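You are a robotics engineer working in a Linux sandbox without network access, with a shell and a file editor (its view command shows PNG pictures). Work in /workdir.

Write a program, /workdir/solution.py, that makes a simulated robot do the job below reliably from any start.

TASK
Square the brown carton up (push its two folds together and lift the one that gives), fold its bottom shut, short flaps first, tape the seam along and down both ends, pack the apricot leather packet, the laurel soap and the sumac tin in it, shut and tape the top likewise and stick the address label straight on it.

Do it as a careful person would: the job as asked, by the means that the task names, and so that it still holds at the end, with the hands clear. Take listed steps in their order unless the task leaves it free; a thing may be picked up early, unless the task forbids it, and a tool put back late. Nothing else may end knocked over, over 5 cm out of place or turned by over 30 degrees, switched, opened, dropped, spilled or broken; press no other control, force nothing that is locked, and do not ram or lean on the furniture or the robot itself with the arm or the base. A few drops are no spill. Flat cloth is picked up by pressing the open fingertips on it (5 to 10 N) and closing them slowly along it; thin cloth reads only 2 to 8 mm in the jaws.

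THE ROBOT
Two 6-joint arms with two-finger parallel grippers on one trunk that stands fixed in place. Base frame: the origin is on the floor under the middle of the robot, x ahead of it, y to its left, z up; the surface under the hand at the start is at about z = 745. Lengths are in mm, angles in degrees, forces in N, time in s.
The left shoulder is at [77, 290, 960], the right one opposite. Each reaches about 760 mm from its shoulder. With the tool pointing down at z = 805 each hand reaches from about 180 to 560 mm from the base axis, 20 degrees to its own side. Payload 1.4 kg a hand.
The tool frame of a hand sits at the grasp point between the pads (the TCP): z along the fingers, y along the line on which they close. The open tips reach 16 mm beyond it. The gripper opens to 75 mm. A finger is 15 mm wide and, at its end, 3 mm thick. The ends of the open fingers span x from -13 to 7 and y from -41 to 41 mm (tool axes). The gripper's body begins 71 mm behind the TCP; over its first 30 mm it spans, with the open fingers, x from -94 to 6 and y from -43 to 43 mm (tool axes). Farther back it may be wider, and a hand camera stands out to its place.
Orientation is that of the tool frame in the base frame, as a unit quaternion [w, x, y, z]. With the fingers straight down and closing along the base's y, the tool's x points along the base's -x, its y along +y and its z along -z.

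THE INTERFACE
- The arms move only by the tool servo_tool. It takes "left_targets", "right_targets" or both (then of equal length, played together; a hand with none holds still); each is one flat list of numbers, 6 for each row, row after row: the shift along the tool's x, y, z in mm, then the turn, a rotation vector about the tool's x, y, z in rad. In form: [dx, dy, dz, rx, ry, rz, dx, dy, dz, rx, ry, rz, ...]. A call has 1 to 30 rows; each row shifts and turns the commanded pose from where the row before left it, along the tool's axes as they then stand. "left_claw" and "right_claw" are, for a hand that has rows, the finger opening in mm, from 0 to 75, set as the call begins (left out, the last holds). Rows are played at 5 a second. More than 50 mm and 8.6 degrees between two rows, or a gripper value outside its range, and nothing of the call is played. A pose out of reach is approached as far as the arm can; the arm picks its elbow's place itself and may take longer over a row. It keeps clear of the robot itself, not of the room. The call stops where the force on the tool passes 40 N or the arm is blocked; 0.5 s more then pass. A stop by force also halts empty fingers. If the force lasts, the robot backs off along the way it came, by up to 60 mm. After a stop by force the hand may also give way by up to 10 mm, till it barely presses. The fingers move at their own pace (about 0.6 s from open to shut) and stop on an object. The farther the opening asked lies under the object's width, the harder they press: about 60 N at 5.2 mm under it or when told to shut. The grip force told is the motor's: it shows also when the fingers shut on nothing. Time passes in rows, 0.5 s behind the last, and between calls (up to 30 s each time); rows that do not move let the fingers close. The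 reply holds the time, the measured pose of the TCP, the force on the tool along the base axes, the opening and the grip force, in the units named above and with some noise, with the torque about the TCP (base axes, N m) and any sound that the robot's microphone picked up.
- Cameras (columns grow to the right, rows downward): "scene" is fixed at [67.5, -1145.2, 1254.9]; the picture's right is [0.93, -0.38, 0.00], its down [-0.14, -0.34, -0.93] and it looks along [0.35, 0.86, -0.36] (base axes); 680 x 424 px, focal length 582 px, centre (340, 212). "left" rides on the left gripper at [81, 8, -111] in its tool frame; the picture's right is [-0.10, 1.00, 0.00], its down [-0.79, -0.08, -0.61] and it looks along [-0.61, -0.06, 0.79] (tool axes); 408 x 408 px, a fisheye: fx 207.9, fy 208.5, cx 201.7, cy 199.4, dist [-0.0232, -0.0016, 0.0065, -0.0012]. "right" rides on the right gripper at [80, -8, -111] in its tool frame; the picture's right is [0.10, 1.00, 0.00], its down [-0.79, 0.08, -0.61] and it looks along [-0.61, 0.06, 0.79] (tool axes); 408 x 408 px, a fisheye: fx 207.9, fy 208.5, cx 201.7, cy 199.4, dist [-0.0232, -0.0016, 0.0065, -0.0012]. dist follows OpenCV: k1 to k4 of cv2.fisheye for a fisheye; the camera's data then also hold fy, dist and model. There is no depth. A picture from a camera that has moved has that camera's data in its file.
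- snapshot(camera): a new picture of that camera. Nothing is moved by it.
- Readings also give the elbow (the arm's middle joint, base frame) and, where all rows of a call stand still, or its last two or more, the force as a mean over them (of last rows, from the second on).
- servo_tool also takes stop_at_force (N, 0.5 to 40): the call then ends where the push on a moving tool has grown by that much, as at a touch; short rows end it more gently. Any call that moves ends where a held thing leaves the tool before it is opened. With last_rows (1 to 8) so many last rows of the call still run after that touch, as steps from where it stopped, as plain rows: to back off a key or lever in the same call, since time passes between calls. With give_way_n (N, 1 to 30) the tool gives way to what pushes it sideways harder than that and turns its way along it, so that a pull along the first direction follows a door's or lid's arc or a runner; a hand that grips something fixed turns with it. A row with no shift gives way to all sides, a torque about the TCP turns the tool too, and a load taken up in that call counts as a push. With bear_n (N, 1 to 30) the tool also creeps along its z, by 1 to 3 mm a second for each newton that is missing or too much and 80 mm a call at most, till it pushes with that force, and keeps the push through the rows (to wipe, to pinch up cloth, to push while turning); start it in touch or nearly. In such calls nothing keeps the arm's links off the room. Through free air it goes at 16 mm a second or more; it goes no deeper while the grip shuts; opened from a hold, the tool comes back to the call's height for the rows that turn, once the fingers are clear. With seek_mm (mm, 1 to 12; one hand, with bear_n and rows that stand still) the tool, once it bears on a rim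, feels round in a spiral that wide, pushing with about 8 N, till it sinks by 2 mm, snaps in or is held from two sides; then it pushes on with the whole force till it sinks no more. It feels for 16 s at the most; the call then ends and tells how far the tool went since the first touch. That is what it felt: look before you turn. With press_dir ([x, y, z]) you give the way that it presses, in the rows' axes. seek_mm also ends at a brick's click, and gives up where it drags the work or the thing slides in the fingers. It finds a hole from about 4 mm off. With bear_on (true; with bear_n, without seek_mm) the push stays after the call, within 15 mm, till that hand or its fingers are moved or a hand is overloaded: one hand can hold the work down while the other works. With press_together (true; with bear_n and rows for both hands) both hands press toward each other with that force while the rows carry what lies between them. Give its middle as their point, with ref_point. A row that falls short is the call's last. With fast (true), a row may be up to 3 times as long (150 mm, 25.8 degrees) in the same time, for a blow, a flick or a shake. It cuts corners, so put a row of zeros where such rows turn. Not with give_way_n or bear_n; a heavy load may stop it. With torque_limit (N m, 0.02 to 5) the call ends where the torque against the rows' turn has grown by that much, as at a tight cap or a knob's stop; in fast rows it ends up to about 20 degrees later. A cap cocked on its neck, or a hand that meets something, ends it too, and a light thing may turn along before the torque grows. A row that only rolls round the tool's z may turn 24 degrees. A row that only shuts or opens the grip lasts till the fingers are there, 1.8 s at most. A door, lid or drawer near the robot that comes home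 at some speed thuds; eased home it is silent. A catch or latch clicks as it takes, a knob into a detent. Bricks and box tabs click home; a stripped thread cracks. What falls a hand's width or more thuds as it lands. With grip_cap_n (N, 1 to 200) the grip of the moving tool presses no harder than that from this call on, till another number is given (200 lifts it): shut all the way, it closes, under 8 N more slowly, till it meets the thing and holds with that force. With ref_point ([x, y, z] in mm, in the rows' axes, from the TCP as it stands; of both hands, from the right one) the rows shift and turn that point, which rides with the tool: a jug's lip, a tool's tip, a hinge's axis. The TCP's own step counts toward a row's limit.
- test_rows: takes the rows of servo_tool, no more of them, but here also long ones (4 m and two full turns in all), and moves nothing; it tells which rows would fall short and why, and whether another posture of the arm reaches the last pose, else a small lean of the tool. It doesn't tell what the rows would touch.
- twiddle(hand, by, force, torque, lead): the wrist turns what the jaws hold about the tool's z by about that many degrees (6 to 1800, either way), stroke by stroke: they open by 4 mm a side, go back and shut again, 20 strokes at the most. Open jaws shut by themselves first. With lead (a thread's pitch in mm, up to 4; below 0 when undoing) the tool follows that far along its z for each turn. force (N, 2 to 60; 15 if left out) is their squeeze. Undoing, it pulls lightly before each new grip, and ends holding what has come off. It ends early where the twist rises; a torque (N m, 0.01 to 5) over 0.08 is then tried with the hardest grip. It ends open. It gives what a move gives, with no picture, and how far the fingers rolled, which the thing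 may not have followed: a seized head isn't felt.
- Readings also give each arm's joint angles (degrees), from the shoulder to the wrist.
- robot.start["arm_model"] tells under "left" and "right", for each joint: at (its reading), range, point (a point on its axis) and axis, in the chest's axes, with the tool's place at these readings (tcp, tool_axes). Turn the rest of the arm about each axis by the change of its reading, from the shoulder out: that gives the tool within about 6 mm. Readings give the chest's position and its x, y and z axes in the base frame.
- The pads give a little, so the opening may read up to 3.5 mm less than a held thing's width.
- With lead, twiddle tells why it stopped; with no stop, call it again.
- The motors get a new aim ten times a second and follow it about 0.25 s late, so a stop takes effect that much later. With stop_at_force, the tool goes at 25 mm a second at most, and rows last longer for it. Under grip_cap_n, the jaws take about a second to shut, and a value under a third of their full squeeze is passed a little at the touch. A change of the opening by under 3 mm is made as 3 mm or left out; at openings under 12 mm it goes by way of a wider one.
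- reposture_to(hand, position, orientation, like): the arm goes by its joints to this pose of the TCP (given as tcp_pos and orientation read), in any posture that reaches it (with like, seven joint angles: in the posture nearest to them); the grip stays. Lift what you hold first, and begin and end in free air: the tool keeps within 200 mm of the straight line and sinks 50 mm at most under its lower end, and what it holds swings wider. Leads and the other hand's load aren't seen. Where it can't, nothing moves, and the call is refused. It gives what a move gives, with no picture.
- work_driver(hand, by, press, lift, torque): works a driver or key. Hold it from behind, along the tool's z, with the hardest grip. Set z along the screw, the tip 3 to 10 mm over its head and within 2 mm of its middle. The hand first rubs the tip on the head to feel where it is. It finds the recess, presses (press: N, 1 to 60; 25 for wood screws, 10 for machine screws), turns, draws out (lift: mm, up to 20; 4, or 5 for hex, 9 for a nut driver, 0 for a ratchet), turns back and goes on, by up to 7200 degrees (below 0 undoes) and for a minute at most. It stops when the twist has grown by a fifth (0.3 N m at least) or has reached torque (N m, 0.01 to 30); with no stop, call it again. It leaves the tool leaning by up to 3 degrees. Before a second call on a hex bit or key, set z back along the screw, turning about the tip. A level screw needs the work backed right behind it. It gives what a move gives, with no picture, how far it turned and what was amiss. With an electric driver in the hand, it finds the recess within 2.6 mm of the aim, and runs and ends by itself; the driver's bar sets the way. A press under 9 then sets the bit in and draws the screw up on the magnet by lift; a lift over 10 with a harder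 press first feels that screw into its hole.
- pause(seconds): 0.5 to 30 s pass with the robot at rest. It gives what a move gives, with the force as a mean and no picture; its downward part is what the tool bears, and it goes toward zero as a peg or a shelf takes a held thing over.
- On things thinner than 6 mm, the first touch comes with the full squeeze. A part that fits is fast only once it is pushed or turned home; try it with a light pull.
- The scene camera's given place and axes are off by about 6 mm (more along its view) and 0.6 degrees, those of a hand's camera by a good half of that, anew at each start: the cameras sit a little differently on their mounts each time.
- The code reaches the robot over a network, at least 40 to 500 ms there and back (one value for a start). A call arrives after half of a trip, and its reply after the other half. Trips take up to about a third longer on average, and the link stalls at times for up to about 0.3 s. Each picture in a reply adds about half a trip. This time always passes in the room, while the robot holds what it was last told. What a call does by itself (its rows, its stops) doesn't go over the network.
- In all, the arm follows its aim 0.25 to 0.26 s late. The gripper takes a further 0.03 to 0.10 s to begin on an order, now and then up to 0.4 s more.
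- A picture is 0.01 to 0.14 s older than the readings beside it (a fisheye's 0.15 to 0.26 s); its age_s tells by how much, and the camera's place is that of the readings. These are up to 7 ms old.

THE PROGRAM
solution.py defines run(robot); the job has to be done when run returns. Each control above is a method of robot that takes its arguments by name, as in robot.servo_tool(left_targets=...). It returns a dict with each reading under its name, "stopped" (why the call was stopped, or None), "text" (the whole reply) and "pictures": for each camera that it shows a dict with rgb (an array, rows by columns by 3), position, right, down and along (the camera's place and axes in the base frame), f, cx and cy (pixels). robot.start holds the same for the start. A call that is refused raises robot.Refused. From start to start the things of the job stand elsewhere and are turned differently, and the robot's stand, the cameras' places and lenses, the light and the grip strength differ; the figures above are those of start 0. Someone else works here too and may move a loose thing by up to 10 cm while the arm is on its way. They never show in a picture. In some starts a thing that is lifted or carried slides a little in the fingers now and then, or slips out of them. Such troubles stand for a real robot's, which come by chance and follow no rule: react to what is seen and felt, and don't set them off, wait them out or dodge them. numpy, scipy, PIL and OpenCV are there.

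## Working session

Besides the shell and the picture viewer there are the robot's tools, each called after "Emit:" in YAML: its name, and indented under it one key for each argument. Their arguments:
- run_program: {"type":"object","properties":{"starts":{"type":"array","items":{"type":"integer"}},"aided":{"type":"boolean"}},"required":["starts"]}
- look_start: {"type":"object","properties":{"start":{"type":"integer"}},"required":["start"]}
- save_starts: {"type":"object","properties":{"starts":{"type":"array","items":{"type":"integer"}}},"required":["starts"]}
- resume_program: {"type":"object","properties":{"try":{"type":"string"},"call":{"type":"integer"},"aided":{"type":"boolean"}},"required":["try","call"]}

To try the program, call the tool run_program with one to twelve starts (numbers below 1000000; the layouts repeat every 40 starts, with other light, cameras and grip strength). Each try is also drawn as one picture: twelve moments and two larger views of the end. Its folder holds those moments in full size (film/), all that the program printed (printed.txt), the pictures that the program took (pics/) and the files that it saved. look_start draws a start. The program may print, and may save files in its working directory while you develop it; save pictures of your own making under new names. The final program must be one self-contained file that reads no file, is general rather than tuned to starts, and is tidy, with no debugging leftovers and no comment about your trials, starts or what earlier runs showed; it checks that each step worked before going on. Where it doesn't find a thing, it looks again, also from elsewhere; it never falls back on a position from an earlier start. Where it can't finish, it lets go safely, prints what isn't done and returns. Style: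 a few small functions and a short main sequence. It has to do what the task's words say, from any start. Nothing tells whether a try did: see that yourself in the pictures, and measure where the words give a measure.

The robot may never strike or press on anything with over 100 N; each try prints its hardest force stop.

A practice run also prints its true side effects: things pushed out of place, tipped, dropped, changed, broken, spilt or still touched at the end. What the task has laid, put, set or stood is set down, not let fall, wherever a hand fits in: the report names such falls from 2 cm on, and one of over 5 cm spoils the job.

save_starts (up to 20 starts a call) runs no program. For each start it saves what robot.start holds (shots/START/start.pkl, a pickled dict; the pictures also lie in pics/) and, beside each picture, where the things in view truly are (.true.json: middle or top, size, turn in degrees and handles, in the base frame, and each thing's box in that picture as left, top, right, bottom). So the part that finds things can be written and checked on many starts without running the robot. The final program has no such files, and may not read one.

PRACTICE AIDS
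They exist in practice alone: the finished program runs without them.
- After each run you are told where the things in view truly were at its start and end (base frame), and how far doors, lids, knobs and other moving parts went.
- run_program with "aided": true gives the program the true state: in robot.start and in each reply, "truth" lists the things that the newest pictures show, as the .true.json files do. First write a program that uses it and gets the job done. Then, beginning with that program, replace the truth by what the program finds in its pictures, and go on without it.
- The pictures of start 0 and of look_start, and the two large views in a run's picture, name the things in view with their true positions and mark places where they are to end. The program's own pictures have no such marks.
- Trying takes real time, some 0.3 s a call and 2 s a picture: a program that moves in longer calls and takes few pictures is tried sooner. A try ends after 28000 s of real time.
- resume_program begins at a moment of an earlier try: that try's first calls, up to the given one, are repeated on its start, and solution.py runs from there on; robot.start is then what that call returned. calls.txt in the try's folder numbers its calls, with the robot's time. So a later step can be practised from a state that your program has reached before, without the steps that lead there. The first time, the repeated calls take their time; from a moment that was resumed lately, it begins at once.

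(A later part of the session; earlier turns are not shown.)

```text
622 Not done: packing it; folding its top shut; taping its top; sticking the label on

start 169: the program ran to its end; ended at 2426 s after 1021 calls; force stops 0; side effects: none; picture: runs/090_start169/film.png
truly, at the start (base frame, mm): apricot leather packet middle [500.0, 422.0, 760.0], turned -72.0 degrees; brown carton inside top [479.0, 140.0, 823.0], turned -89.0 degrees; laurel soap middle [572.0, -366.0, 766.0], turned 92.0 degrees; sumac tin middle [472.0, -364.0, 763.0], turned 88.0 degrees; address label middle [632.0, 465.0, 825.0], turned -72.0 degrees; brown carton left bottom flap middle [438.0, 174.0, 753.0], turned to 0.0 degrees (shut 90.0, open 0.0); brown carton front bottom flap middle [435.0, 139.0, 747.0], turned to 0.0 degrees (shut 90.0, open 0.0); brown carton back bottom flap middle [439.0, -11.0, 756.0], turned to 0.0 degrees (shut 90.0, open 0.0); brown carton left wall middle [528.0, 176.0, 753.0], turned to 2.0 degrees (shut 90.0, open 0.0); red tape gun middle [513.0, -236.0, 779.0], turned 178.0 degrees; brown carton right bottom flap middle [443.0, -46.0, 749.0], turned to -0.0 degrees (shut 90.0, open 0.0); tape gun tray middle [510.0, -280.0, 751.0], turned 88.0 degrees; brown carton back wall middle [532.0, -9.0, 756.0], turned to 178.0 degrees (shut 90.0, open 0.0); brown carton left top flap middle [618.0, 178.0, 753.0], turned to 0.0 degrees (shut 90.0, open 0.0); brown carton front top flap middle [623.0, 143.0, 747.0], turned to 0.0 degrees (shut 90.0, open 0.0); brown carton back top flap middle [626.0, -7.0, 756.0], turned to 0.0 degrees (shut 90.0, open 0.0)
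truly, at the end (base frame, mm): brown carton middle [454.0, -29.0, 802.0], turned -164.0 degrees; address label middle [412.0, 80.0, 860.0], turned -77.0 degrees; brown carton back top flap middle [417.0, 80.0, 858.0], turned to 90.5 degrees (shut 90.0, open 0.0); brown carton left top flap middle [502.0, 62.0, 849.0], turned to 97.3 degrees (shut 90.0, open 0.0); brown carton front top flap middle [444.0, 7.0, 858.0], turned to 90.4 degrees (shut 90.0, open 0.0); brown carton right top flap middle [359.0, 25.0, 849.0], turned to 97.9 degrees (shut 90.0, open 0.0); brown carton back wall middle [407.0, 117.0, 802.0], turned to 92.5 degrees (shut 90.0, open 0.0); brown carton left wall middle [538.0, 74.0, 802.0], turned to 87.5 degrees (shut 90.0, open 0.0); brown carton right wall middle [323.0, 14.0, 802.0], turned to 87.5 degrees (shut 90.0, open 0.0); red tape gun middle [502.0, -235.0, 779.0], turned 180.0 degrees; label tray middle [591.0, 452.0, 751.0], turned -72.0 degrees; carton leaflet middle [820.0, 77.0, 878.0], turned -97.0 degrees; label feeder middle [663.0, 475.0, 787.0], turned -72.0 degrees; tape gun tray middle [505.0, -277.0, 751.0], turned 89.0 degrees; balcony door left sash middle [639.0, 691.0, 1107.0], slid to 0.0 (shut 0.0, open 600.0)
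truly, parts that move: brown carton left bottom flap turns from 90 (shut) to 0 (open) degrees: 0 at the start, -1.6 to 165.7 on the way, 89.7 at the end; brown carton front bottom flap turns from 90 (shut) to 0 (open) degrees: 0 at the start, -5.5 to 90.6 on the way, 90 at the end; brown carton back bottom flap turns from 90 (shut) to 0 (open) degrees: 0 at the start, -58.2 to 90.5 on the way, 90 at the end; brown carton left wall turns from 90 (shut) to 0 (open) degrees: 2 at the start, 2 to 135 on the way, 87.5 at the end; brown carton right bottom flap turns from 90 (shut) to 0 (open) degrees: -0 at the start, -0 to 161.6 on the way, 89.7 at the end; brown carton back wall turns from 90 (shut) to 0 (open) degrees: 178 at the start, 45 to 178 on the way, 92.5 at the end; brown carton left top flap turns from 90 (shut) to 0 (open) degrees: 0 at the start, -4.4 to 160.1 on the way, 97.3 at the end; brown carton front top flap turns from 90 (shut) to 0 (open) degrees: 0 at the start, -0.8 to 90.5 on the way, 90.4 at the end
237 fold_short: the far flap does not fold
288 fold_short: the far flap does not fold
1012 Done.

start 171: the program ran to its end; ended at 2022 s after 931 calls; force stops 0; side effects: none; picture: runs/090_start171/film.png
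truly, at the start (base frame, mm): apricot leather packet middle [543.0, 440.0, 760.0], turned -94.0 degrees; brown carton inside top [406.0, 134.0, 823.0], turned -103.0 degrees; laurel soap middle [522.0, -385.0, 766.0], turned 78.0 degrees; sumac tin middle [425.0, -359.0, 763.0], turned 74.0 degrees; address label middle [680.0, 429.0, 825.0], turned -94.0 degrees; brown carton left bottom flap middle [375.0, 177.0, 753.0], turned to 0.0 degrees (shut 90.0, open 0.0); brown carton front bottom flap middle [363.0, 144.0, 747.0], turned to 0.0 degrees (shut 90.0, open 0.0); brown carton back bottom flap middle [329.0, -2.0, 756.0], turned to 0.0 degrees (shut 90.0, open 0.0); brown carton left wall middle [462.0, 157.0, 753.0], turned to 2.0 degrees (shut 90.0, open 0.0); brown carton right bottom flap middle [325.0, -37.0, 749.0], turned to -0.0 degrees (shut 90.0, open 0.0); brown carton back wall middle [420.0, -23.0, 756.0], turned to 178.0 degrees (shut 90.0, open 0.0); red tape gun middle [495.0, -245.0, 779.0], turned 164.0 degrees; tape gun tray middle [482.0, -287.0, 751.0], turned 74.0 degrees; brown carton left top flap middle [550.0, 136.0, 753.0], turned to 0.0 degrees (shut 90.0, open 0.0); brown carton front top flap middle [546.0, 101.0, 747.0], turned to 0.0 degrees (shut 90.0, open 0.0); brown carton back top flap middle [512.0, -45.0, 756.0], turned to 0.0 degrees (shut 90.0, open 0.0)
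truly, at the end (base frame, mm): brown carton middle [473.0, -38.0, 802.0], turned -165.0 degrees; address label middle [434.0, 76.0, 861.0], turned -72.0 degrees; brown carton back top flap middle [436.0, 72.0, 858.0], turned to 90.5 degrees (shut 90.0, open 0.0); brown carton left top flap middle [521.0, 54.0, 849.0], turned to 97.8 degrees (shut 90.0, open 0.0); brown carton front top flap middle [463.0, -1.0, 858.0], turned to 90.4 degrees (shut 90.0, open 0.0); brown carton left wall middle [557.0, 65.0, 802.0], turned to 87.5 degrees (shut 90.0, open 0.0); brown carton back wall middle [426.0, 109.0, 802.0], turned to 92.5 degrees (shut 90.0, open 0.0); brown carton right top flap middle [378.0, 17.0, 849.0], turned to 97.9 degrees (shut 90.0, open 0.0); brown carton right wall middle [342.0, 6.0, 802.0], turned to 87.5 degrees (shut 90.0, open 0.0); red tape gun middle [489.0, -239.0, 779.0], turned 174.0 degrees; label tray middle [637.0, 432.0, 751.0], turned -94.0 degrees; carton leaflet middle [843.0, -33.0, 878.0], turned -80.0 degrees; label feeder middle [713.0, 426.0, 787.0], turned -94.0 degrees; tape gun tray middle [486.0, -291.0, 751.0], turned 76.0 degrees; balcony door left sash middle [639.0, 691.0, 1107.0], slid to 0.0 (shut 0.0, open 600.0)
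truly, parts that move: brown carton left bottom flap turns from 90 (shut) to 0 (open) degrees: 0 at the start, 0 to 154.7 on the way, 89.7 at the end; brown carton front bottom flap turns from 90 (shut) to 0 (open) degrees: 0 at the start, 0 to 90.4 on the way, 90 at the end; brown carton back bottom flap turns from 90 (shut) to 0 (open) degrees: 0 at the start, -58.3 to 90.5 on the way, 90 at the end; brown carton left wall turns from 90 (shut) to 0 (open) degrees: 2 at the start, 2 to 135 on the way, 87.5 at the end; brown carton right bottom flap turns from 90 (shut) to 0 (open) degrees: -0 at the start, -0.1 to 160.8 on the way, 89.7 at the end; brown carton back wall turns from 90 (shut) to 0 (open) degrees: 178 at the start, 45 to 178 on the way, 92.5 at the end; brown carton left top flap turns from 90 (shut) to 0 (open) degrees: 0 at the start, -2.9 to 160.8 on the way, 97.8 at the end; brown carton front top flap turns from 90 (shut) to 0 (open) degrees: 0 at the start, -0.6 to 90.5 on the way, 90.4 at the end
89 rack_gun: the tape gun's handle is not between the fingers
921 Done.

start 132: the program ran to its end; ended at 1786 s after 817 calls; force stops 0; side effects: none; picture: runs/090_start132/film.png
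truly, at the start (base frame, mm): apricot leather packet middle [453.0, 384.0, 760.0], turned -163.0 degrees; brown carton inside top [454.0, -32.0, 823.0], turned -87.0 degrees; laurel soap middle [398.0, -347.0, 766.0], turned -82.0 degrees; sumac tin middle [498.0, -338.0, 763.0], turned -86.0 degrees; address label middle [492.0, 252.0, 825.0], turned -163.0 degrees; brown carton back bottom flap middle [417.0, -184.0, 756.0], turned to 0.0 degrees (shut 90.0, open 0.0); brown carton right bottom flap middle [423.0, -219.0, 749.0], turned to -0.0 degrees (shut 90.0, open 0.0); brown carton front bottom flap middle [410.0, -34.0, 747.0], turned to 0.0 degrees (shut 90.0, open 0.0); label feeder middle [502.0, 220.0, 787.0], turned -163.0 degrees; brown carton left bottom flap middle [412.0, 1.0, 753.0], turned to 0.0 degrees (shut 90.0, open 0.0); brown carton back wall middle [511.0, -179.0, 756.0], turned to 178.0 degrees (shut 90.0, open 0.0); brown carton right wall middle [513.0, -214.0, 749.0], turned to 2.0 degrees (shut 90.0, open 0.0); label tray middle [480.0, 293.0, 751.0], turned -163.0 degrees; brown carton left wall middle [502.0, 6.0, 753.0], turned to 2.0 degrees (shut 90.0, open 0.0); brown carton back top flap middle [605.0, -174.0, 756.0], turned to 0.0 degrees (shut 90.0, open 0.0); brown carton right top flap middle [602.0, -210.0, 749.0], turned to -0.0 degrees (shut 90.0, open 0.0)
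truly, at the end (base frame, mm): brown carton middle [480.0, -131.0, 802.0], turned -169.0 degrees; address label middle [447.0, -15.0, 860.0], turned 101.0 degrees; brown carton left top flap middle [534.0, -43.0, 851.0], turned to 94.7 degrees (shut 90.0, open 0.0); brown carton back top flap middle [451.0, -19.0, 858.0], turned to 90.4 degrees (shut 90.0, open 0.0); brown carton front top flap middle [472.0, -93.0, 858.0], turned to 90.4 degrees (shut 90.0, open 0.0); brown carton left wall middle [571.0, -34.0, 802.0], turned to 87.6 degrees (shut 90.0, open 0.0); brown carton back wall middle [443.0, 18.0, 802.0], turned to 92.4 degrees (shut 90.0, open 0.0); brown carton right top flap middle [389.0, -69.0, 852.0], turned to 92.7 degrees (shut 90.0, open 0.0); brown carton right wall middle [352.0, -78.0, 802.0], turned to 87.6 degrees (shut 90.0, open 0.0); label tray middle [480.0, 293.0, 751.0], turned -163.0 degrees; label feeder middle [502.0, 220.0, 787.0], turned -163.0 degrees; balcony door left sash middle [589.0, 541.0, 1107.0], slid to 0.0 (shut 0.0, open 600.0); carton leaflet middle [789.0, -148.0, 878.0], turned -91.0 degrees; tape gun tray middle [469.0, -422.0, 751.0], turned -86.0 degrees
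truly, parts that move: brown carton back bottom flap turns from 90 (shut) to 0 (open) degrees: 0 at the start, -60.4 to 90.6 on the way, 90 at the end; brown carton right bottom flap turns from 90 (shut) to 0 (open) degrees: -0 at the start, -0.1 to 161.2 on the way, 89.7 at the end; brown carton front bottom flap turns from 90 (shut) to 0 (open) degrees: 0 at the start, 0 to 90.4 on the way, 90 at the end; brown carton left bottom flap turns from 90 (shut) to 0 (open) degrees: 0 at the start, 0 to 152.7 on the way, 89.7 at the end; brown carton back wall turns from 90 (shut) to 0 (open) degrees: 178 at the start, 45 to 178 on the way, 92.4 at the end; brown carton right wall turns from 90 (shut) to 0 (open) degrees: 2 at the start, 2 to 135 on the way, 87.6 at the end; brown carton left wall turns from 90 (shut) to 0 (open) degrees: 2 at the start, 2 to 135 on the way, 87.6 at the end; brown carton back top flap turns from 90 (shut) to 0 (open) degrees: 0 at the start, -7.5 to 90.4 on the way, 90.4 at the end
807 Done.

start 186: the program ran to its end; ended at 1796 s after 824 calls; force stops 0; side effects: none; picture: runs/090_start186/film.png
truly, at the start (base frame, mm): apricot leather packet middle [477.0, 382.0, 760.0], turned -157.0 degrees; brown carton inside top [400.0, 2.0, 823.0], turned -90.0 degrees; laurel soap middle [385.0, -317.0, 766.0], turned -93.0 degrees; sumac tin middle [485.0, -326.0, 763.0], turned -97.0 degrees; address label middle [531.0, 255.0, 825.0], turned -157.0 degrees; brown carton back bottom flap middle [356.0, -148.0, 756.0], turned to 0.0 degrees (shut 90.0, open 0.0); brown carton left bottom flap middle [360.0, 37.0, 753.0], turned to 0.0 degrees (shut 90.0, open 0.0); brown carton front bottom flap middle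 [356.0, 2.0, 747.0], turned to 0.0 degrees (shut 90.0, open 0.0); brown carton right bottom flap middle [360.0, -183.0, 749.0], turned to -0.0 degrees (shut 90.0, open 0.0); brown carton left wall middle [450.0, 37.0, 753.0], turned to 2.0 degrees (shut 90.0, open 0.0); brown carton back wall middle [450.0, -148.0, 756.0], turned to 178.0 degrees (shut 90.0, open 0.0); label feeder middle [543.0, 225.0, 787.0], turned -157.0 degrees; brown carton left top flap middle [540.0, 37.0, 753.0], turned to 0.0 degrees (shut 90.0, open 0.0); label tray middle [514.0, 295.0, 751.0], turned -157.0 degrees; brown carton back top flap middle [544.0, -148.0, 756.0], turned to 0.0 degrees (shut 90.0, open 0.0); tape gun tray middle [441.0, -407.0, 751.0], turned -97.0 degrees
truly, at the end (base frame, mm): brown carton middle [470.0, -140.0, 802.0], turned -167.0 degrees; address label middle [436.0, -30.0, 860.0], turned 103.0 degrees; brown carton back top flap middle [439.0, -29.0, 858.0], turned to 90.5 degrees (shut 90.0, open 0.0); brown carton right top flap middle [378.0, -80.0, 849.0], turned to 97.0 degrees (shut 90.0, open 0.0); brown carton back wall middle [430.0, 9.0, 802.0], turned to 92.6 degrees (shut 90.0, open 0.0); brown carton front top flap middle [462.0, -103.0, 858.0], turned to 90.4 degrees (shut 90.0, open 0.0); brown carton left top flap middle [523.0, -51.0, 849.0], turned to 98.0 degrees (shut 90.0, open 0.0); brown carton right wall middle [341.0, -90.0, 802.0], turned to 87.4 degrees (shut 90.0, open 0.0); brown carton left wall middle [559.0, -41.0, 802.0], turned to 87.4 degrees (shut 90.0, open 0.0); label feeder middle [544.0, 225.0, 787.0], turned -157.0 degrees; label tray middle [515.0, 295.0, 751.0], turned -157.0 degrees; balcony door left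 sash middle [589.0, 541.0, 1107.0], slid to 0.0 (shut 0.0, open 600.0); carton leaflet middle [792.0, -147.0, 878.0], turned -95.0 degrees; tape gun tray middle [440.0, -408.0, 751.0], turned -96.0 degrees
truly, parts that move: brown carton back bottom flap turns from 90 (shut) to 0 (open) degrees: 0 at the start, -62.2 to 90.5 on the way, 90 at the end; brown carton left bottom flap turns from 90 (shut) to 0 (open) degrees: 0 at the start, 0 to 154.5 on the way, 89.7 at the end; brown carton front bottom flap turns from 90 (shut) to 0 (open) degrees: 0 at the start, 0 to 90.4 on the way, 90 at the end; brown carton right bottom flap turns from 90 (shut) to 0 (open) degrees: -0 at the start, -0 to 160.1 on the way, 89.7 at the end; brown carton left wall turns from 90 (shut) to 0 (open) degrees: 2 at the start, 2 to 135 on the way, 87.4 at the end; brown carton back wall turns from 90 (shut) to 0 (open) degrees: 178 at the start, 45 to 178 on the way, 92.6 at the end; brown carton left top flap turns from 90 (shut) to 0 (open) degrees: 0 at the start, -2.7 to 161.2 on the way, 98 at the end; brown carton back top flap turns from 90 (shut) to 0 (open) degrees: 0 at the start, -8.3 to 90.5 on the way, 90.5 at the end
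815 Done.

start 113: the program ran to its end; ended at 1832 s after 802 calls; force stops 0; side effects: none; picture: runs/090_start113/film.png
truly, at the start (base frame, mm): apricot leather packet middle [499.0, 406.0, 760.0], turned -94.0 degrees; brown carton inside top [447.0, 76.0, 823.0], turned -82.0 degrees; laurel soap middle [394.0, -248.0, 766.0], turned -98.0 degrees; sumac tin middle [492.0, -268.0, 763.0], turned -102.0 degrees; address label middle [637.0, 397.0, 825.0], turned -94.0 degrees; brown carton left bottom flap middle [403.0, 105.0, 753.0], turned to 0.0 degrees (shut 90.0, open 0.0); brown carton back bottom flap middle [424.0, -78.0, 756.0], turned to 0.0 degrees (shut 90.0, open 0.0); brown carton front bottom flap middle [404.0, 70.0, 747.0], turned to 0.0 degrees (shut 90.0, open 0.0); brown carton right bottom flap middle [433.0, -113.0, 749.0], turned to -0.0 degrees (shut 90.0, open 0.0); brown carton left wall middle [492.0, 118.0, 753.0], turned to 2.0 degrees (shut 90.0, open 0.0); brown carton back wall middle [517.0, -65.0, 756.0], turned to 178.0 degrees (shut 90.0, open 0.0); brown carton right wall middle [522.0, -100.0, 749.0], turned to 2.0 degrees (shut 90.0, open 0.0); brown carton left top flap middle [581.0, 130.0, 753.0], turned to 0.0 degrees (shut 90.0, open 0.0); tape gun tray middle [439.0, -343.0, 751.0], turned -102.0 degrees; red tape gun middle [428.0, -387.0, 779.0], turned -12.0 degrees; brown carton back top flap middle [610.0, -53.0, 756.0], turned to 0.0 degrees (shut 90.0, open 0.0)
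truly, at the end (base frame, mm): brown carton middle [463.0, -131.0, 802.0], turned -162.0 degrees; address label middle [426.0, -24.0, 861.0], turned -71.0 degrees; brown carton left top flap middle [508.0, -37.0, 845.0], turned to 103.8 degrees (shut 90.0, open 0.0); brown carton back top flap middle [421.0, -24.0, 858.0], turned to 90.4 degrees (shut 90.0, open 0.0); brown carton front top flap middle [451.0, -95.0, 858.0], turned to 90.6 degrees (shut 90.0, open 0.0); brown carton left wall middle [543.0, -24.0, 802.0], turned to 87.5 degrees (shut 90.0, open 0.0); brown carton back wall middle [410.0, 13.0, 802.0], turned to 92.5 degrees (shut 90.0, open 0.0); brown carton right top flap middle [366.0, -81.0, 851.0], turned to 94.6 degrees (shut 90.0, open 0.0); brown carton right wall middle [330.0, -94.0, 802.0], turned to 87.5 degrees (shut 90.0, open 0.0); carton leaflet middle [777.0, -86.0, 878.0], turned -86.0 degrees; label tray middle [594.0, 400.0, 751.0], turned -94.0 degrees; balcony door left sash middle [589.0, 641.0, 1107.0], slid to 0.0 (shut 0.0, open 600.0); label feeder middle [670.0, 395.0, 787.0], turned -94.0 degrees; tape gun tray middle [449.0, -346.0, 751.0], turned -102.0 degrees; red tape gun middle [437.0, -388.0, 779.0], turned -12.0 degrees
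truly, parts that move: brown carton left bottom flap turns from 90 (shut) to 0 (open) degrees: 0 at the start, 0 to 153.5 on the way, 89.7 at the end; brown carton back bottom flap turns from 90 (shut) to 0 (open) degrees: 0 at the start, -59.5 to 90.6 on the way, 90 at the end; brown carton front bottom flap turns from 90 (shut) to 0 (open) degrees: 0 at the start, 0 to 90.4 on the way, 90 at the end; brown carton right bottom flap turns from 90 (shut) to 0 (open) degrees: -0 at the start, -0.1 to 164 on the way, 90 at the end; brown carton left wall turns from 90 (shut) to 0 (open) degrees: 2 at the start, 2 to 135 on the way, 87.5 at the end; brown carton back wall turns from 90 (shut) to 0 (open) degrees: 178 at the start, 45 to 178 on the way, 92.5 at the end; brown carton right wall turns from 90 (shut) to 0 (open) degrees: 2 at the start, 2 to 135 on the way, 87.5 at the end; brown carton left top flap turns from 90 (shut) to 0 (open) degrees: 0 at the start, -2.2 to 170.4 on the way, 103.8 at the end
795 Done.

start 197: the program ran to its end; ended at 2030 s after 906 calls; force stops 0; side effects: none; picture: runs/090_start197/film.png
truly, at the start (base frame, mm): apricot leather packet middle [443.0, 517.0, 760.0], turned -78.0 degrees; brown carton inside top [423.0, 236.0, 823.0], turned -88.0 degrees; laurel soap middle [518.0, -239.0, 766.0], turned 99.0 degrees; sumac tin middle [418.0, -250.0, 763.0], turned 95.0 degrees; address label middle [578.0, 546.0, 825.0], turned -78.0 degrees; tape gun tray middle [446.0, -162.0, 751.0], turned 95.0 degrees; red tape gun middle [444.0, -117.0, 779.0], turned -175.0 degrees; brown carton right bottom flap middle [389.0, 50.0, 749.0], turned to -0.0 degrees (shut 90.0, open 0.0); brown carton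 right wall middle [479.0, 52.0, 749.0], turned to 2.0 degrees (shut 90.0, open 0.0); brown carton left bottom flap middle [382.0, 270.0, 753.0], turned to 0.0 degrees (shut 90.0, open 0.0); brown carton back bottom flap middle [384.0, 85.0, 756.0], turned to 0.0 degrees (shut 90.0, open 0.0); brown carton back wall middle [478.0, 88.0, 756.0], turned to 178.0 degrees (shut 90.0, open 0.0); brown carton right top flap middle [568.0, 55.0, 749.0], turned to -0.0 degrees (shut 90.0, open 0.0); label tray middle [536.0, 537.0, 751.0], turned -78.0 degrees; brown carton front bottom flap middle [379.0, 235.0, 747.0], turned to 0.0 degrees (shut 90.0, open 0.0); brown carton back top flap middle [571.0, 90.0, 756.0], turned to 0.0 degrees (shut 90.0, open 0.0)
truly, at the end (base frame, mm): brown carton middle [443.0, 26.0, 802.0], turned -168.0 degrees; address label middle [412.0, 139.0, 861.0], turned -79.0 degrees; brown carton front top flap middle [435.0, 63.0, 858.0], turned to 90.5 degrees (shut 90.0, open 0.0); brown carton left top flap middle [496.0, 114.0, 848.0], turned to 98.9 degrees (shut 90.0, open 0.0); brown carton back top flap middle [412.0, 137.0, 858.0], turned to 90.5 degrees (shut 90.0, open 0.0); brown carton left wall middle [533.0, 124.0, 802.0], turned to 87.4 degrees (shut 90.0, open 0.0); brown carton right top flap middle [351.0, 86.0, 849.0], turned to 97.4 degrees (shut 90.0, open 0.0); brown carton back wall middle [404.0, 174.0, 802.0], turned to 92.6 degrees (shut 90.0, open 0.0); brown carton right wall middle [314.0, 77.0, 802.0], turned to 87.4 degrees (shut 90.0, open 0.0); red tape gun middle [448.0, -124.0, 779.0], turned -173.0 degrees; tape gun tray middle [452.0, -163.0, 751.0], turned 95.0 degrees; carton leaflet middle [818.0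, 94.0, 878.0], turned -94.0 degrees; label tray middle [536.0, 537.0, 751.0], turned -78.0 degrees; label feeder middle [611.0, 553.0, 787.0], turned -78.0 degrees
truly, parts that move: brown carton right bottom flap turns from 90 (shut) to 0 (open) degrees: -0 at the start, -0 to 159.8 on the way, 89.7 at the end; brown carton right wall turns from 90 (shut) to 0 (open) degrees: 2 at the start, 2 to 135 on the way, 87.4 at the end; brown carton left bottom flap turns from 90 (shut) to 0 (open) degrees: 0 at the start, 0 to 154.2 on the way, 89.7 at the end; brown carton back bottom flap turns from 90 (shut) to 0 (open) degrees: 0 at the start, -58.6 to 90.5 on the way, 90 at the end; brown carton back wall turns from 90 (shut) to 0 (open) degrees: 178 at the start, 45 to 178 on the way, 92.6 at the end; brown carton right top flap turns from 90 (shut) to 0 (open) degrees: -0 at the start, -0 to 160 on the way, 97.4 at the end; brown carton front bottom flap turns from 90 (shut) to 0 (open) degrees: 0 at the start, 0 to 90.4 on the way, 90 at the end; brown carton back top flap turns from 90 (shut) to 0 (open) degrees: 0 at the start, -8.2 to 90.5 on the way, 90.5 at the end
897 Done.

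start 221: the program ran to its end; ended at 2391 s after 1115 calls; force stops 0; side effects: label tray was pushed out of place; picture: runs/090_start221/film.png
truly, at the start (base frame, mm): apricot leather packet middle [682.0, 570.0, 760.0], turned 102.0 degrees; brown carton inside top [440.0, 234.0, 823.0], turned -115.0 degrees; laurel soap middle [504.0, -294.0, 766.0], turned 86.0 degrees; sumac tin middle [405.0, -283.0, 763.0], turned 82.0 degrees; address label middle [547.0, 541.0, 825.0], turned 102.0 degrees; red tape gun middle [458.0, -159.0, 779.0], turned 172.0 degrees; tape gun tray middle [451.0, -203.0, 751.0], turned 82.0 degrees; label feeder middle [515.0, 534.0, 787.0], turned 102.0 degrees; brown carton left bottom flap middle [419.0, 283.0, 753.0], turned to 0.0 degrees (shut 90.0, open 0.0); brown carton front bottom flap middle [400.0, 252.0, 747.0], turned to 0.0 degrees (shut 90.0, open 0.0)
truly, at the end (base frame, mm): brown carton middle [462.0, -1.0, 802.0], turned -164.0 degrees; address label middle [420.0, 110.0, 860.0], turned -76.0 degrees; brown carton front top flap middle [451.0, 36.0, 858.0], turned to 90.4 degrees (shut 90.0, open 0.0); brown carton left top flap middle [509.0, 91.0, 849.0], turned to 98.0 degrees (shut 90.0, open 0.0); brown carton back top flap middle [423.0, 108.0, 858.0], turned to 90.4 degrees (shut 90.0, open 0.0); brown carton right top flap middle [366.0, 53.0, 850.0], turned to 95.6 degrees (shut 90.0, open 0.0); brown carton left wall middle [545.0, 104.0, 802.0], turned to 87.4 degrees (shut 90.0, open 0.0); brown carton back wall middle [413.0, 145.0, 802.0], turned to 92.6 degrees (shut 90.0, open 0.0); brown carton right wall middle [330.0, 41.0, 802.0], turned to 87.4 degrees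 (shut 90.0, open 0.0); brown carton back bottom flap middle [423.0, 108.0, 747.0], turned to 90.0 degrees (shut 90.0, open 0.0); red tape gun middle [470.0, -173.0, 779.0], turned -174.0 degrees; label feeder middle [361.0, 532.0, 787.0], turned 94.0 degrees; tape gun tray middle [456.0, -203.0, 751.0], turned 83.0 degrees; label tray middle [437.0, 538.0, 751.0], turned 94.0 degrees; carton leaflet middle [810.0, 84.0, 878.0], turned -88.0 degrees
truly, parts that move: brown carton left bottom flap turns from 90 (shut) to 0 (open) degrees: 0 at the start, 0 to 155.5 on the way, 89.7 at the end; brown carton front bottom flap turns from 90 (shut) to 0 (open) degrees: 0 at the start, 0 to 90.4 on the way, 90 at the end; brown carton back wall turns from 90 (shut) to 0 (open) degrees: 178 at the start, 45 to 178 on the way, 92.6 at the end; brown carton right wall turns from 90 (shut) to 0 (open) degrees: 2 at the start, 2 to 135 on the way, 87.4 at the end; brown carton back top flap turns from 90 (shut) to 0 (open) degrees: 0 at the start, -8 to 90.5 on the way, 90.4 at the end; brown carton back bottom flap turns from 90 (shut) to 0 (open) degrees: 0 at the start, -57.5 to 90.5 on the way, 90 at the end; brown carton right bottom flap turns from 90 (shut) to 0 (open) degrees: -0 at the start, -0 to 159.9 on the way, 89.7 at the end; brown carton front top flap turns from 90 (shut) to 0 (open) degrees: 0 at the start, -1.1 to 90.5 on the way, 90.4 at the end
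70 make_room: the label tray's rim is not between the fingers
99 make_room: the label tray's rim is not between the fingers
983 return_trays: the label tray's rim is not between the fingers
1018 return_trays: the label tray's rim is not between the fingers
1053 return_trays: the label tray's rim is not between the fingers
1088 return_trays: the label tray's rim is not between the fingers
1098 GAVE UP return_trays
1106 Not done: putting the trays back

start 105: the program ran to its end; ended at 1762 s after 772 calls; force stops 0; side effects: none; picture: runs/090_start105/film.png
truly, at the start (base frame, mm): apricot leather packet middle [547.0, 269.0, 760.0], turned 81.0 degrees; brown carton inside top [370.0, -49.0, 823.0], turned -80.0 degrees; laurel soap middle [353.0, -368.0, 766.0], turned -92.0 degrees; sumac tin middle [452.0, -376.0, 763.0], turned -96.0 degrees; address label middle [411.0, 290.0, 825.0], turned 81.0 degrees; brown carton back bottom flap middle [353.0, -205.0, 756.0], turned to 0.0 degrees (shut 90.0, open 0.0); brown carton front bottom flap middle [326.0, -57.0, 747.0], turned to 0.0 degrees (shut 90.0, open 0.0); brown carton right bottom flap middle [363.0, -238.0, 749.0], turned to -0.0 degrees (shut 90.0, open 0.0); brown carton left bottom flap middle [324.0, -22.0, 753.0], turned to 0.0 degrees (shut 90.0, open 0.0); brown carton back wall middle [445.0, -188.0, 756.0], turned to 178.0 degrees (shut 90.0, open 0.0); brown carton right wall middle [452.0, -223.0, 749.0], turned to 2.0 degrees (shut 90.0, open 0.0); brown carton left wall middle [412.0, -6.0, 753.0], turned to 2.0 degrees (shut 90.0, open 0.0); label feeder middle [379.0, 295.0, 787.0], turned 81.0 degrees; brown carton back top flap middle [538.0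, -171.0, 756.0], turned to 0.0 degrees (shut 90.0, open 0.0); brown carton left top flap middle [501.0, 10.0, 753.0], turned to 0.0 degrees (shut 90.0, open 0.0); brown carton right top flap middle [540.0, -206.0, 749.0], turned to -0.0 degrees (shut 90.0, open 0.0)
truly, at the end (base frame, mm): brown carton middle [490.0, -118.0, 802.0], turned -168.0 degrees; address label middle [456.0, -5.0, 860.0], turned -79.0 degrees; brown carton back top flap middle [459.0, -7.0, 858.0], turned to 90.5 degrees (shut 90.0, open 0.0); brown carton back wall middle [451.0, 30.0, 802.0], turned to 92.5 degrees (shut 90.0, open 0.0); brown carton left top flap middle [543.0, -30.0, 849.0], turned to 97.5 degrees (shut 90.0, open 0.0); brown carton front top flap middle [481.0, -81.0, 858.0], turned to 90.4 degrees (shut 90.0, open 0.0); brown carton right top flap middle [397.0, -58.0, 849.0], turned to 98.3 degrees (shut 90.0, open 0.0); brown carton left wall middle [579.0, -20.0, 802.0], turned to 87.5 degrees (shut 90.0, open 0.0); brown carton right wall middle [361.0, -68.0, 802.0], turned to 87.5 degrees (shut 90.0, open 0.0); label feeder middle [379.0, 295.0, 787.0], turned 81.0 degrees; label tray middle [454.0, 284.0, 751.0], turned 81.0 degrees; balcony door left sash middle [589.0, 541.0, 1107.0], slid to 0.0 (shut 0.0, open 600.0); carton leaflet middle [776.0, -151.0, 878.0], turned -101.0 degrees
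truly, parts that move: brown carton back bottom flap turns from 90 (shut) to 0 (open) degrees: 0 at the start, -59.4 to 90.5 on the way, 90 at the end; brown carton front bottom flap turns from 90 (shut) to 0 (open) degrees: 0 at the start, 0 to 90.5 on the way, 90 at the end; brown carton right bottom flap turns from 90 (shut) to 0 (open) degrees: -0 at the start, -0 to 159.5 on the way, 89.7 at the end; brown carton left bottom flap turns from 90 (shut) to 0 (open) degrees: 0 at the start, 0 to 156.7 on the way, 89.7 at the end; brown carton back wall turns from 90 (shut) to 0 (open) degrees: 178 at the start, 45 to 178 on the way, 92.5 at the end; brown carton right wall turns from 90 (shut) to 0 (open) degrees: 2 at the start, 2 to 135 on the way, 87.5 at the end; brown carton left wall turns from 90 (shut) to 0 (open) degrees: 2 at the start, 2 to 135 on the way, 87.5 at the end; brown carton back top flap turns from 90 (shut) to 0 (open) degrees: 0 at the start, -8.2 to 90.5 on the way, 90.5 at the end
763 Done.

start 86: the program ran to its end; ended at 1926 s after 786 calls; force stops 0; side effects: none; picture: runs/090_start86/film.png
truly, at the start (base frame, mm): apricot leather packet middle [455.0, 277.0, 760.0], turned -80.0 degrees; brown carton inside top [328.0, -54.0, 823.0], turned -107.0 degrees; laurel soap middle [295.0, -411.0, 766.0], turned -86.0 degrees; sumac tin middle [395.0, -409.0, 763.0], turned -90.0 degrees; address label middle [591.0, 300.0, 825.0], turned -80.0 degrees; brown carton back bottom flap middle [242.0, -185.0, 756.0], turned to 0.0 degrees (shut 90.0, open 0.0); brown carton back wall middle [332.0, -211.0, 756.0], turned to 178.0 degrees (shut 90.0, open 0.0); brown carton left bottom flap middle [299.0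, -8.0, 753.0], turned to 0.0 degrees (shut 90.0, open 0.0); brown carton front bottom flap middle [285.0, -41.0, 747.0], turned to 0.0 degrees (shut 90.0, open 0.0); brown carton left wall middle [385.0, -34.0, 753.0], turned to 2.0 degrees (shut 90.0, open 0.0); brown carton back top flap middle [422.0, -238.0, 756.0], turned to 0.0 degrees (shut 90.0, open 0.0); brown carton front top flap middle [465.0, -95.0, 747.0], turned to 0.0 degrees (shut 90.0, open 0.0); brown carton left top flap middle [472.0, -60.0, 753.0], turned to 0.0 degrees (shut 90.0, open 0.0); tape gun tray middle [360.0, -494.0, 751.0], turned -90.0 degrees; label tray middle [549.0, 293.0, 751.0], turned -80.0 degrees
truly, at the end (base frame, mm): brown carton middle [465.0, -129.0, 802.0], turned -163.0 degrees; address label middle [431.0, -20.0, 860.0], turned -72.0 degrees; brown carton front top flap middle [454.0, -93.0, 858.0], turned to 90.4 degrees (shut 90.0, open 0.0); brown carton back top flap middle [425.0, -21.0, 858.0], turned to 90.5 degrees (shut 90.0, open 0.0); brown carton right top flap middle [368.0, -77.0, 850.0], turned to 96.4 degrees (shut 90.0, open 0.0); brown carton left top flap middle [510.0, -36.0, 850.0], turned to 96.8 degrees (shut 90.0, open 0.0); brown carton right wall middle [333.0, -90.0, 802.0], turned to 87.5 degrees (shut 90.0, open 0.0); brown carton left wall middle [546.0, -23.0, 802.0], turned to 87.5 degrees (shut 90.0, open 0.0); brown carton back wall middle [413.0, 16.0, 802.0], turned to 92.5 degrees (shut 90.0, open 0.0); balcony door left sash middle [539.0, 541.0, 1107.0], slid to 0.0 (shut 0.0, open 600.0); carton leaflet middle [726.0, -141.0, 878.0], turned -79.0 degrees; label tray middle [549.0, 293.0, 751.0], turned -80.0 degrees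; label feeder middle [624.0, 306.0, 787.0], turned -80.0 degrees; tape gun tray middle [365.0, -495.0, 751.0], turned -91.0 degrees
truly, parts that move: brown carton back bottom flap turns from 90 (shut) to 0 (open) degrees: 0 at the start, -59.3 to 90.5 on the way, 90 at the end; brown carton back wall turns from 90 (shut) to 0 (open) degrees: 178 at the start, 45 to 178 on the way, 92.5 at the end; brown carton left bottom flap turns from 90 (shut) to 0 (open) degrees: 0 at the start, 0 to 156 on the way, 89.7 at the end; brown carton front bottom flap turns from 90 (shut) to 0 (open) degrees: 0 at the start, 0 to 90.5 on the way, 90 at the end; brown carton left wall turns from 90 (shut) to 0 (open) degrees: 2 at the start, 2 to 135 on the way, 87.5 at the end; brown carton back top flap turns from 90 (shut) to 0 (open) degrees: 0 at the start, -7.9 to 90.5 on the way, 90.5 at the end; brown carton front top flap turns from 90 (shut) to 0 (open) degrees: 0 at the start, -0.5 to 90.5 on the way, 90.4 at the end; brown carton left top flap turns from 90 (shut) to 0 (open) degrees: 0 at the start, -3.1 to 159.2 on the way, 96.8 at the end
419 pack: the left hand cannot reach [443. -86. 995.]
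778 Done.
```

```bash
cd /workdir
cat src/j_pack.py; awk '/checkpoint 11_/,/GAVE UP pack/' runs/090_start128/dev.txt | cut -c1-230 | head -50
```

```text
# ---------------------------------------------------------------- packing

# For each item: its hand, the turns to grip it at, its way in, and the hand's pitch and slant in the carton.
# The hand just fits between the short flaps; the way is x above the flaps, between them and at the bottom, and y.
PACKING = {"packet": ("left", (0, 180), (8, 4, 0, -37), 0, -18),
           "soap": ("right", (0, 180, 90, 270), (8, 4, -4, 30), 0, 14),
           "tin": ("right", (0, 25, -25, 50, -50), (68, 59, 59, 30), 34, 14)}


def around(p, R):
    """The pose of a hand that has the point p between its pads."""
    return pose(p - R @ [-3, 0, 8], R)


def grip_for(bot, name):
    side, turns, _, pitch, _ = PACKING[name]
    T = bot.known[name] if name != "tin" else pose(bot.known[name][:3, 3])

    def ways():
        for slant, askew, tilt, about in itertools.product((0, 10, -10), (0, 18, -18), (pitch, 10, 20, 30), turns):
            grip = around(at(T, [0, 0, 17 + abs(slant) / 2]), T[:3, :3] @ rz(about + askew) @ rx(slant) @ hand(0, tilt))
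            yield [grip, back(grip, 50), back(grip, 100)]

    return bot.choose(side, ways(), (name, *TRAYS, "table"), enough=10)[0]


def pick(bot, side, name):
    """Takes an item, after making sure from just above it that it still lies there."""
    see(bot, side, name)
    for _ in range(4):
        before = bot.known[name]
        bot.go(side, back(grip_for(bot, name), 100), 75, hold=2)
        T, score, quality = find([bot.look(side)], name, near=before[:2, 3], reach=(100, 100))
        dbg(name, T[:3, 3], heading(T[:3, 0]).round(), round(score, 2), round(quality, 2))
        if score > 0.6 and quality > 0.4 and gap(before, T)[0] < 13 or gap(before, see(bot, side, name))[0] < 12:
            break
    grip = grip_for(bot, name)
    bot.go(side, back(grip, 80))
    bot.settle(side, back(grip, 45))
    bot.move(**{side: grip}, speed=60, hold=1)
    width = bot.grip(side, 0, 8, grip_cap_n=30)
    snap(bot, "gripped")
    if width < 25:
        raise Dropped(f"the {name} is not between the fingers")
    del bot.room[name]
    bot.arm[side].carry(name, 0.8, load=[(x, 0, 8, 27) for x in ((-32, 0, 32) if name == "packet" else (0,))])
    bot.move(**{side: back(grip, 100)}, speed=80)


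def way_in(bot, name):
    """Poses that lead an item from above the flaps down to its place."""
    side, _, (high, low, end, y), pitch, slant = PACKING[name]
    B = bot.known["box"]

    def ways():
        R, tipping = B[:3, :3] @ rx(slant) @ hand(0, pitch), rz(bot.arm[side].bearing(B[:3, 3])) @ [0, -1, 0]
        for lean in range(0, 41, 8):
            yield [around(at(B, [x, y * aside, z]), turn(tipping, lean * part) @ R) for x, aside, z, part in (
                (high, 0.6, 185, 1), (high, 0.7, 120, 0.5), (high, 0.8, 55, 0.05), (low, 0.9, 5, 0), (end, 1, -25, 0))]

    return bot.choose(side, ways(), ("carton", "table"), enough=15)


def put_in(bot, side, name, way):
    bot.go(side, way[0])
    bot.move(**{side: way[1:]}, speed=70, hold=1)
    snap(bot, "in")
    bot.arm[side].carry()
    bot.move(**{side: shifted(way[-1], -12 * UP)}, speed=25, hold=2)
    if bot.arm[side].width < 25:
        raise Dropped(f"the {name} is no longer between the fingers")
    bot.grip(side, min(bot.arm[side].width + 11, 75), 5, grip_cap_n=200)
    bot.move(**{side: way[::-1]}, speed=80, hold=2)


def lies_inside(bot, side, name):
    """Looks into the carton from where the hand is."""
    B, (z, patches, yaws, _) = bot.known["box"], THINGS[name]
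    score, T = spot([bot.look(side)], TABLE + z + 2, patches, yaws, near=B[:2, 3], reach=(130, 110))
    dbg(name, "inside", round(score, 2), at(inv(B), T[:3, 3]))
    return score > 0.35 and (np.abs(at(inv(B), T[:3, 3])[:2]) < [100, 65]).all()


def pack_item(bot, name):
    """Brings an item into the carton; if it slips out of the fingers, looks where it fell and takes it again."""
    side = PACKING[name][0]
    bot.go(other(side), REST)
    way = way_in(bot, name)
    for _ in range(5):
        if name not in bot.room:
            bot.go(side, way[0], 60, hold=2)
            if lies_inside(bot, side, name):
                return
            note(bot, name, bot.known[name])
        try:
            pick(bot, side, name)
            put_in(bot, side, name, way)
        except Dropped as trouble:
            print(trouble)
            bot.arm[side].carry()
            bot.known[name] = pose([*bot.arm[side].true()[:2, 3], TABLE])
            bot.move(**{side: shifted(bot.arm[side].goal, 40 * UP)}, grip_cap_n=200)
    raise Trouble(f"the {name} keeps slipping out of the fingers")


def pack(bot):
    for name in ITEMS:
        pack_item(bot, name)
    see_box(bot)
checkpoint 11_set_upright at call 433
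433  l [ 364.    9. 1035.] e[-1.  1.  1.] a0 P[-0.2  0.2  0.4] w34 r [ 346. -122. 1036.] e[ 1. -1.  3.] a0 P[ 1.3  1.9 -3.1] w67
     Bt1 C[ 456 -148  802]y-167t90
packet [424.4 312.6 742.5] 85.0 1.17 0.63
packet [424.4 313.8 741.3] 86.0 1.14 0.66
448 gripped l [422. 309. 767.] e[-2. -1. -3.] a0 P[-0.3  0.5  1.9] w50 r [ 382. -371. 1004.] e[ 2. -3.  3.] a0 P[ 1.3  0.1 -4.3] w67
     acket[427 305 760]y85t0
452 in l [439. -98. 780.] e[-4.  3. -5.] a1 P[-0.2  0.7  1.8] w50 r [ 382. -371. 1004.] e[ 2. -3.  3.] a0 P[ 1.3  0.1 -4.3] w67
     Lb92 acket[ 440 -107  774]y14t17
packet inside 0.61 [ -2.7 -34.4 -57.8]
soap [ 577.1 -464.1  741.3] -1.0 1.06 0.47
soap [ 577.2 -464.2  740.2] -2.0 1.15 0.44
472 gripped l [ 378.  369. 1001.] e[-2.  1.  0.] a0 P[ 0.1 -0.2  0.5] w61 r [ 572. -465.  771.] e[ 1. -1.  3.] a2 P[ 1.   0.3 -2. ] w70
      soap[ 559 -465  766]y89t0 Lb90 acket[ 441 -108  762]y14t0 aflet[ 746 -110  878]y-98t0 e gun[ 385 -388  779]y-2t0
476 in l [ 378.  369. 1001.] e[-2.  1.  0.] a0 P[ 0.1 -0.2  0.5] w61 r [424. -41. 790.] e[1. 1. 5.] a1 P[-0.1  0.2 -1.2] w0
      soap[ 558 -467  766]y90t0 Rb90 Rt-1 c tin[ 406 -530  763]y112t0
TROUBLE the soap is no longer between the fingers
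soap inside 0.05 [  1.1 -51.9 -57.8]
soap [ 641.5 -188.7  738.5] -3.0 0.05 0.47
soap [ 617.  -179.6  746.3] 82.0 0.06 0.38
soap [ 678.4 -281.9  743.3] 60.0 0.04 0.38
soap [ 597.6 -188.8  739.7] 63.0 0.07 0.35
TROUBLE pack: the soap is not to be seen
['pack', 'pack_item', 'pick', 'see']
500 trouble l [ 377.  369. 1002.] e[-3.  1.  1.] a0 P[ 0.2 -0.3  0.3] w61 r [ 322. -223.  929.] e[-1. -2. -0.] a1 P[ 0.8  0.7 -1.2] w60
     C[ 468 -147  802]y-165t90 acket[ 451 -107  762]y15t0 e gun[ 384 -389  779]y-3t0
box [0.502]
TROUBLE pack: the left hand has no room to work
['pack', 'pack_item', 'way_in', 'choose']
518 trouble l [ 364.    8. 1030.] e[-0. -2. -2.] a0 P[ 0.5  0.  -0.8] w61 r [ 380. -371. 1002.] e[ 0. -3.  1.] a0 P[ 0.7  0.3 -1.9] w60
     Lt-1
box [0.511]
TROUBLE pack: the left hand has no room to work
['pack', 'pack_item', 'way_in', 'choose']
537 trouble l [ 375.    8. 1029.] e[ 1. -2. -2.] a0 P[-0.3  0.3  0.4] w61 r [ 381. -367. 1001.] e[1. 1. 0.] a0 P[ 0.1 -0.2 -0.6] w60
box [0.504]
TROUBLE pack: the left hand has no room to work
['pack', 'pack_item', 'way_in', 'choose']
555 trouble l [ 375.    8. 1029.] e[ 1. -2. -2.] a0 P[ 0.1 -0.  -0.4] w61 r [ 381. -368. 1001.] e[ 1.  0. -0.] a0 P[-0.1 -0.1  0. ] w60
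TROUBLE GAVE UP pack
```

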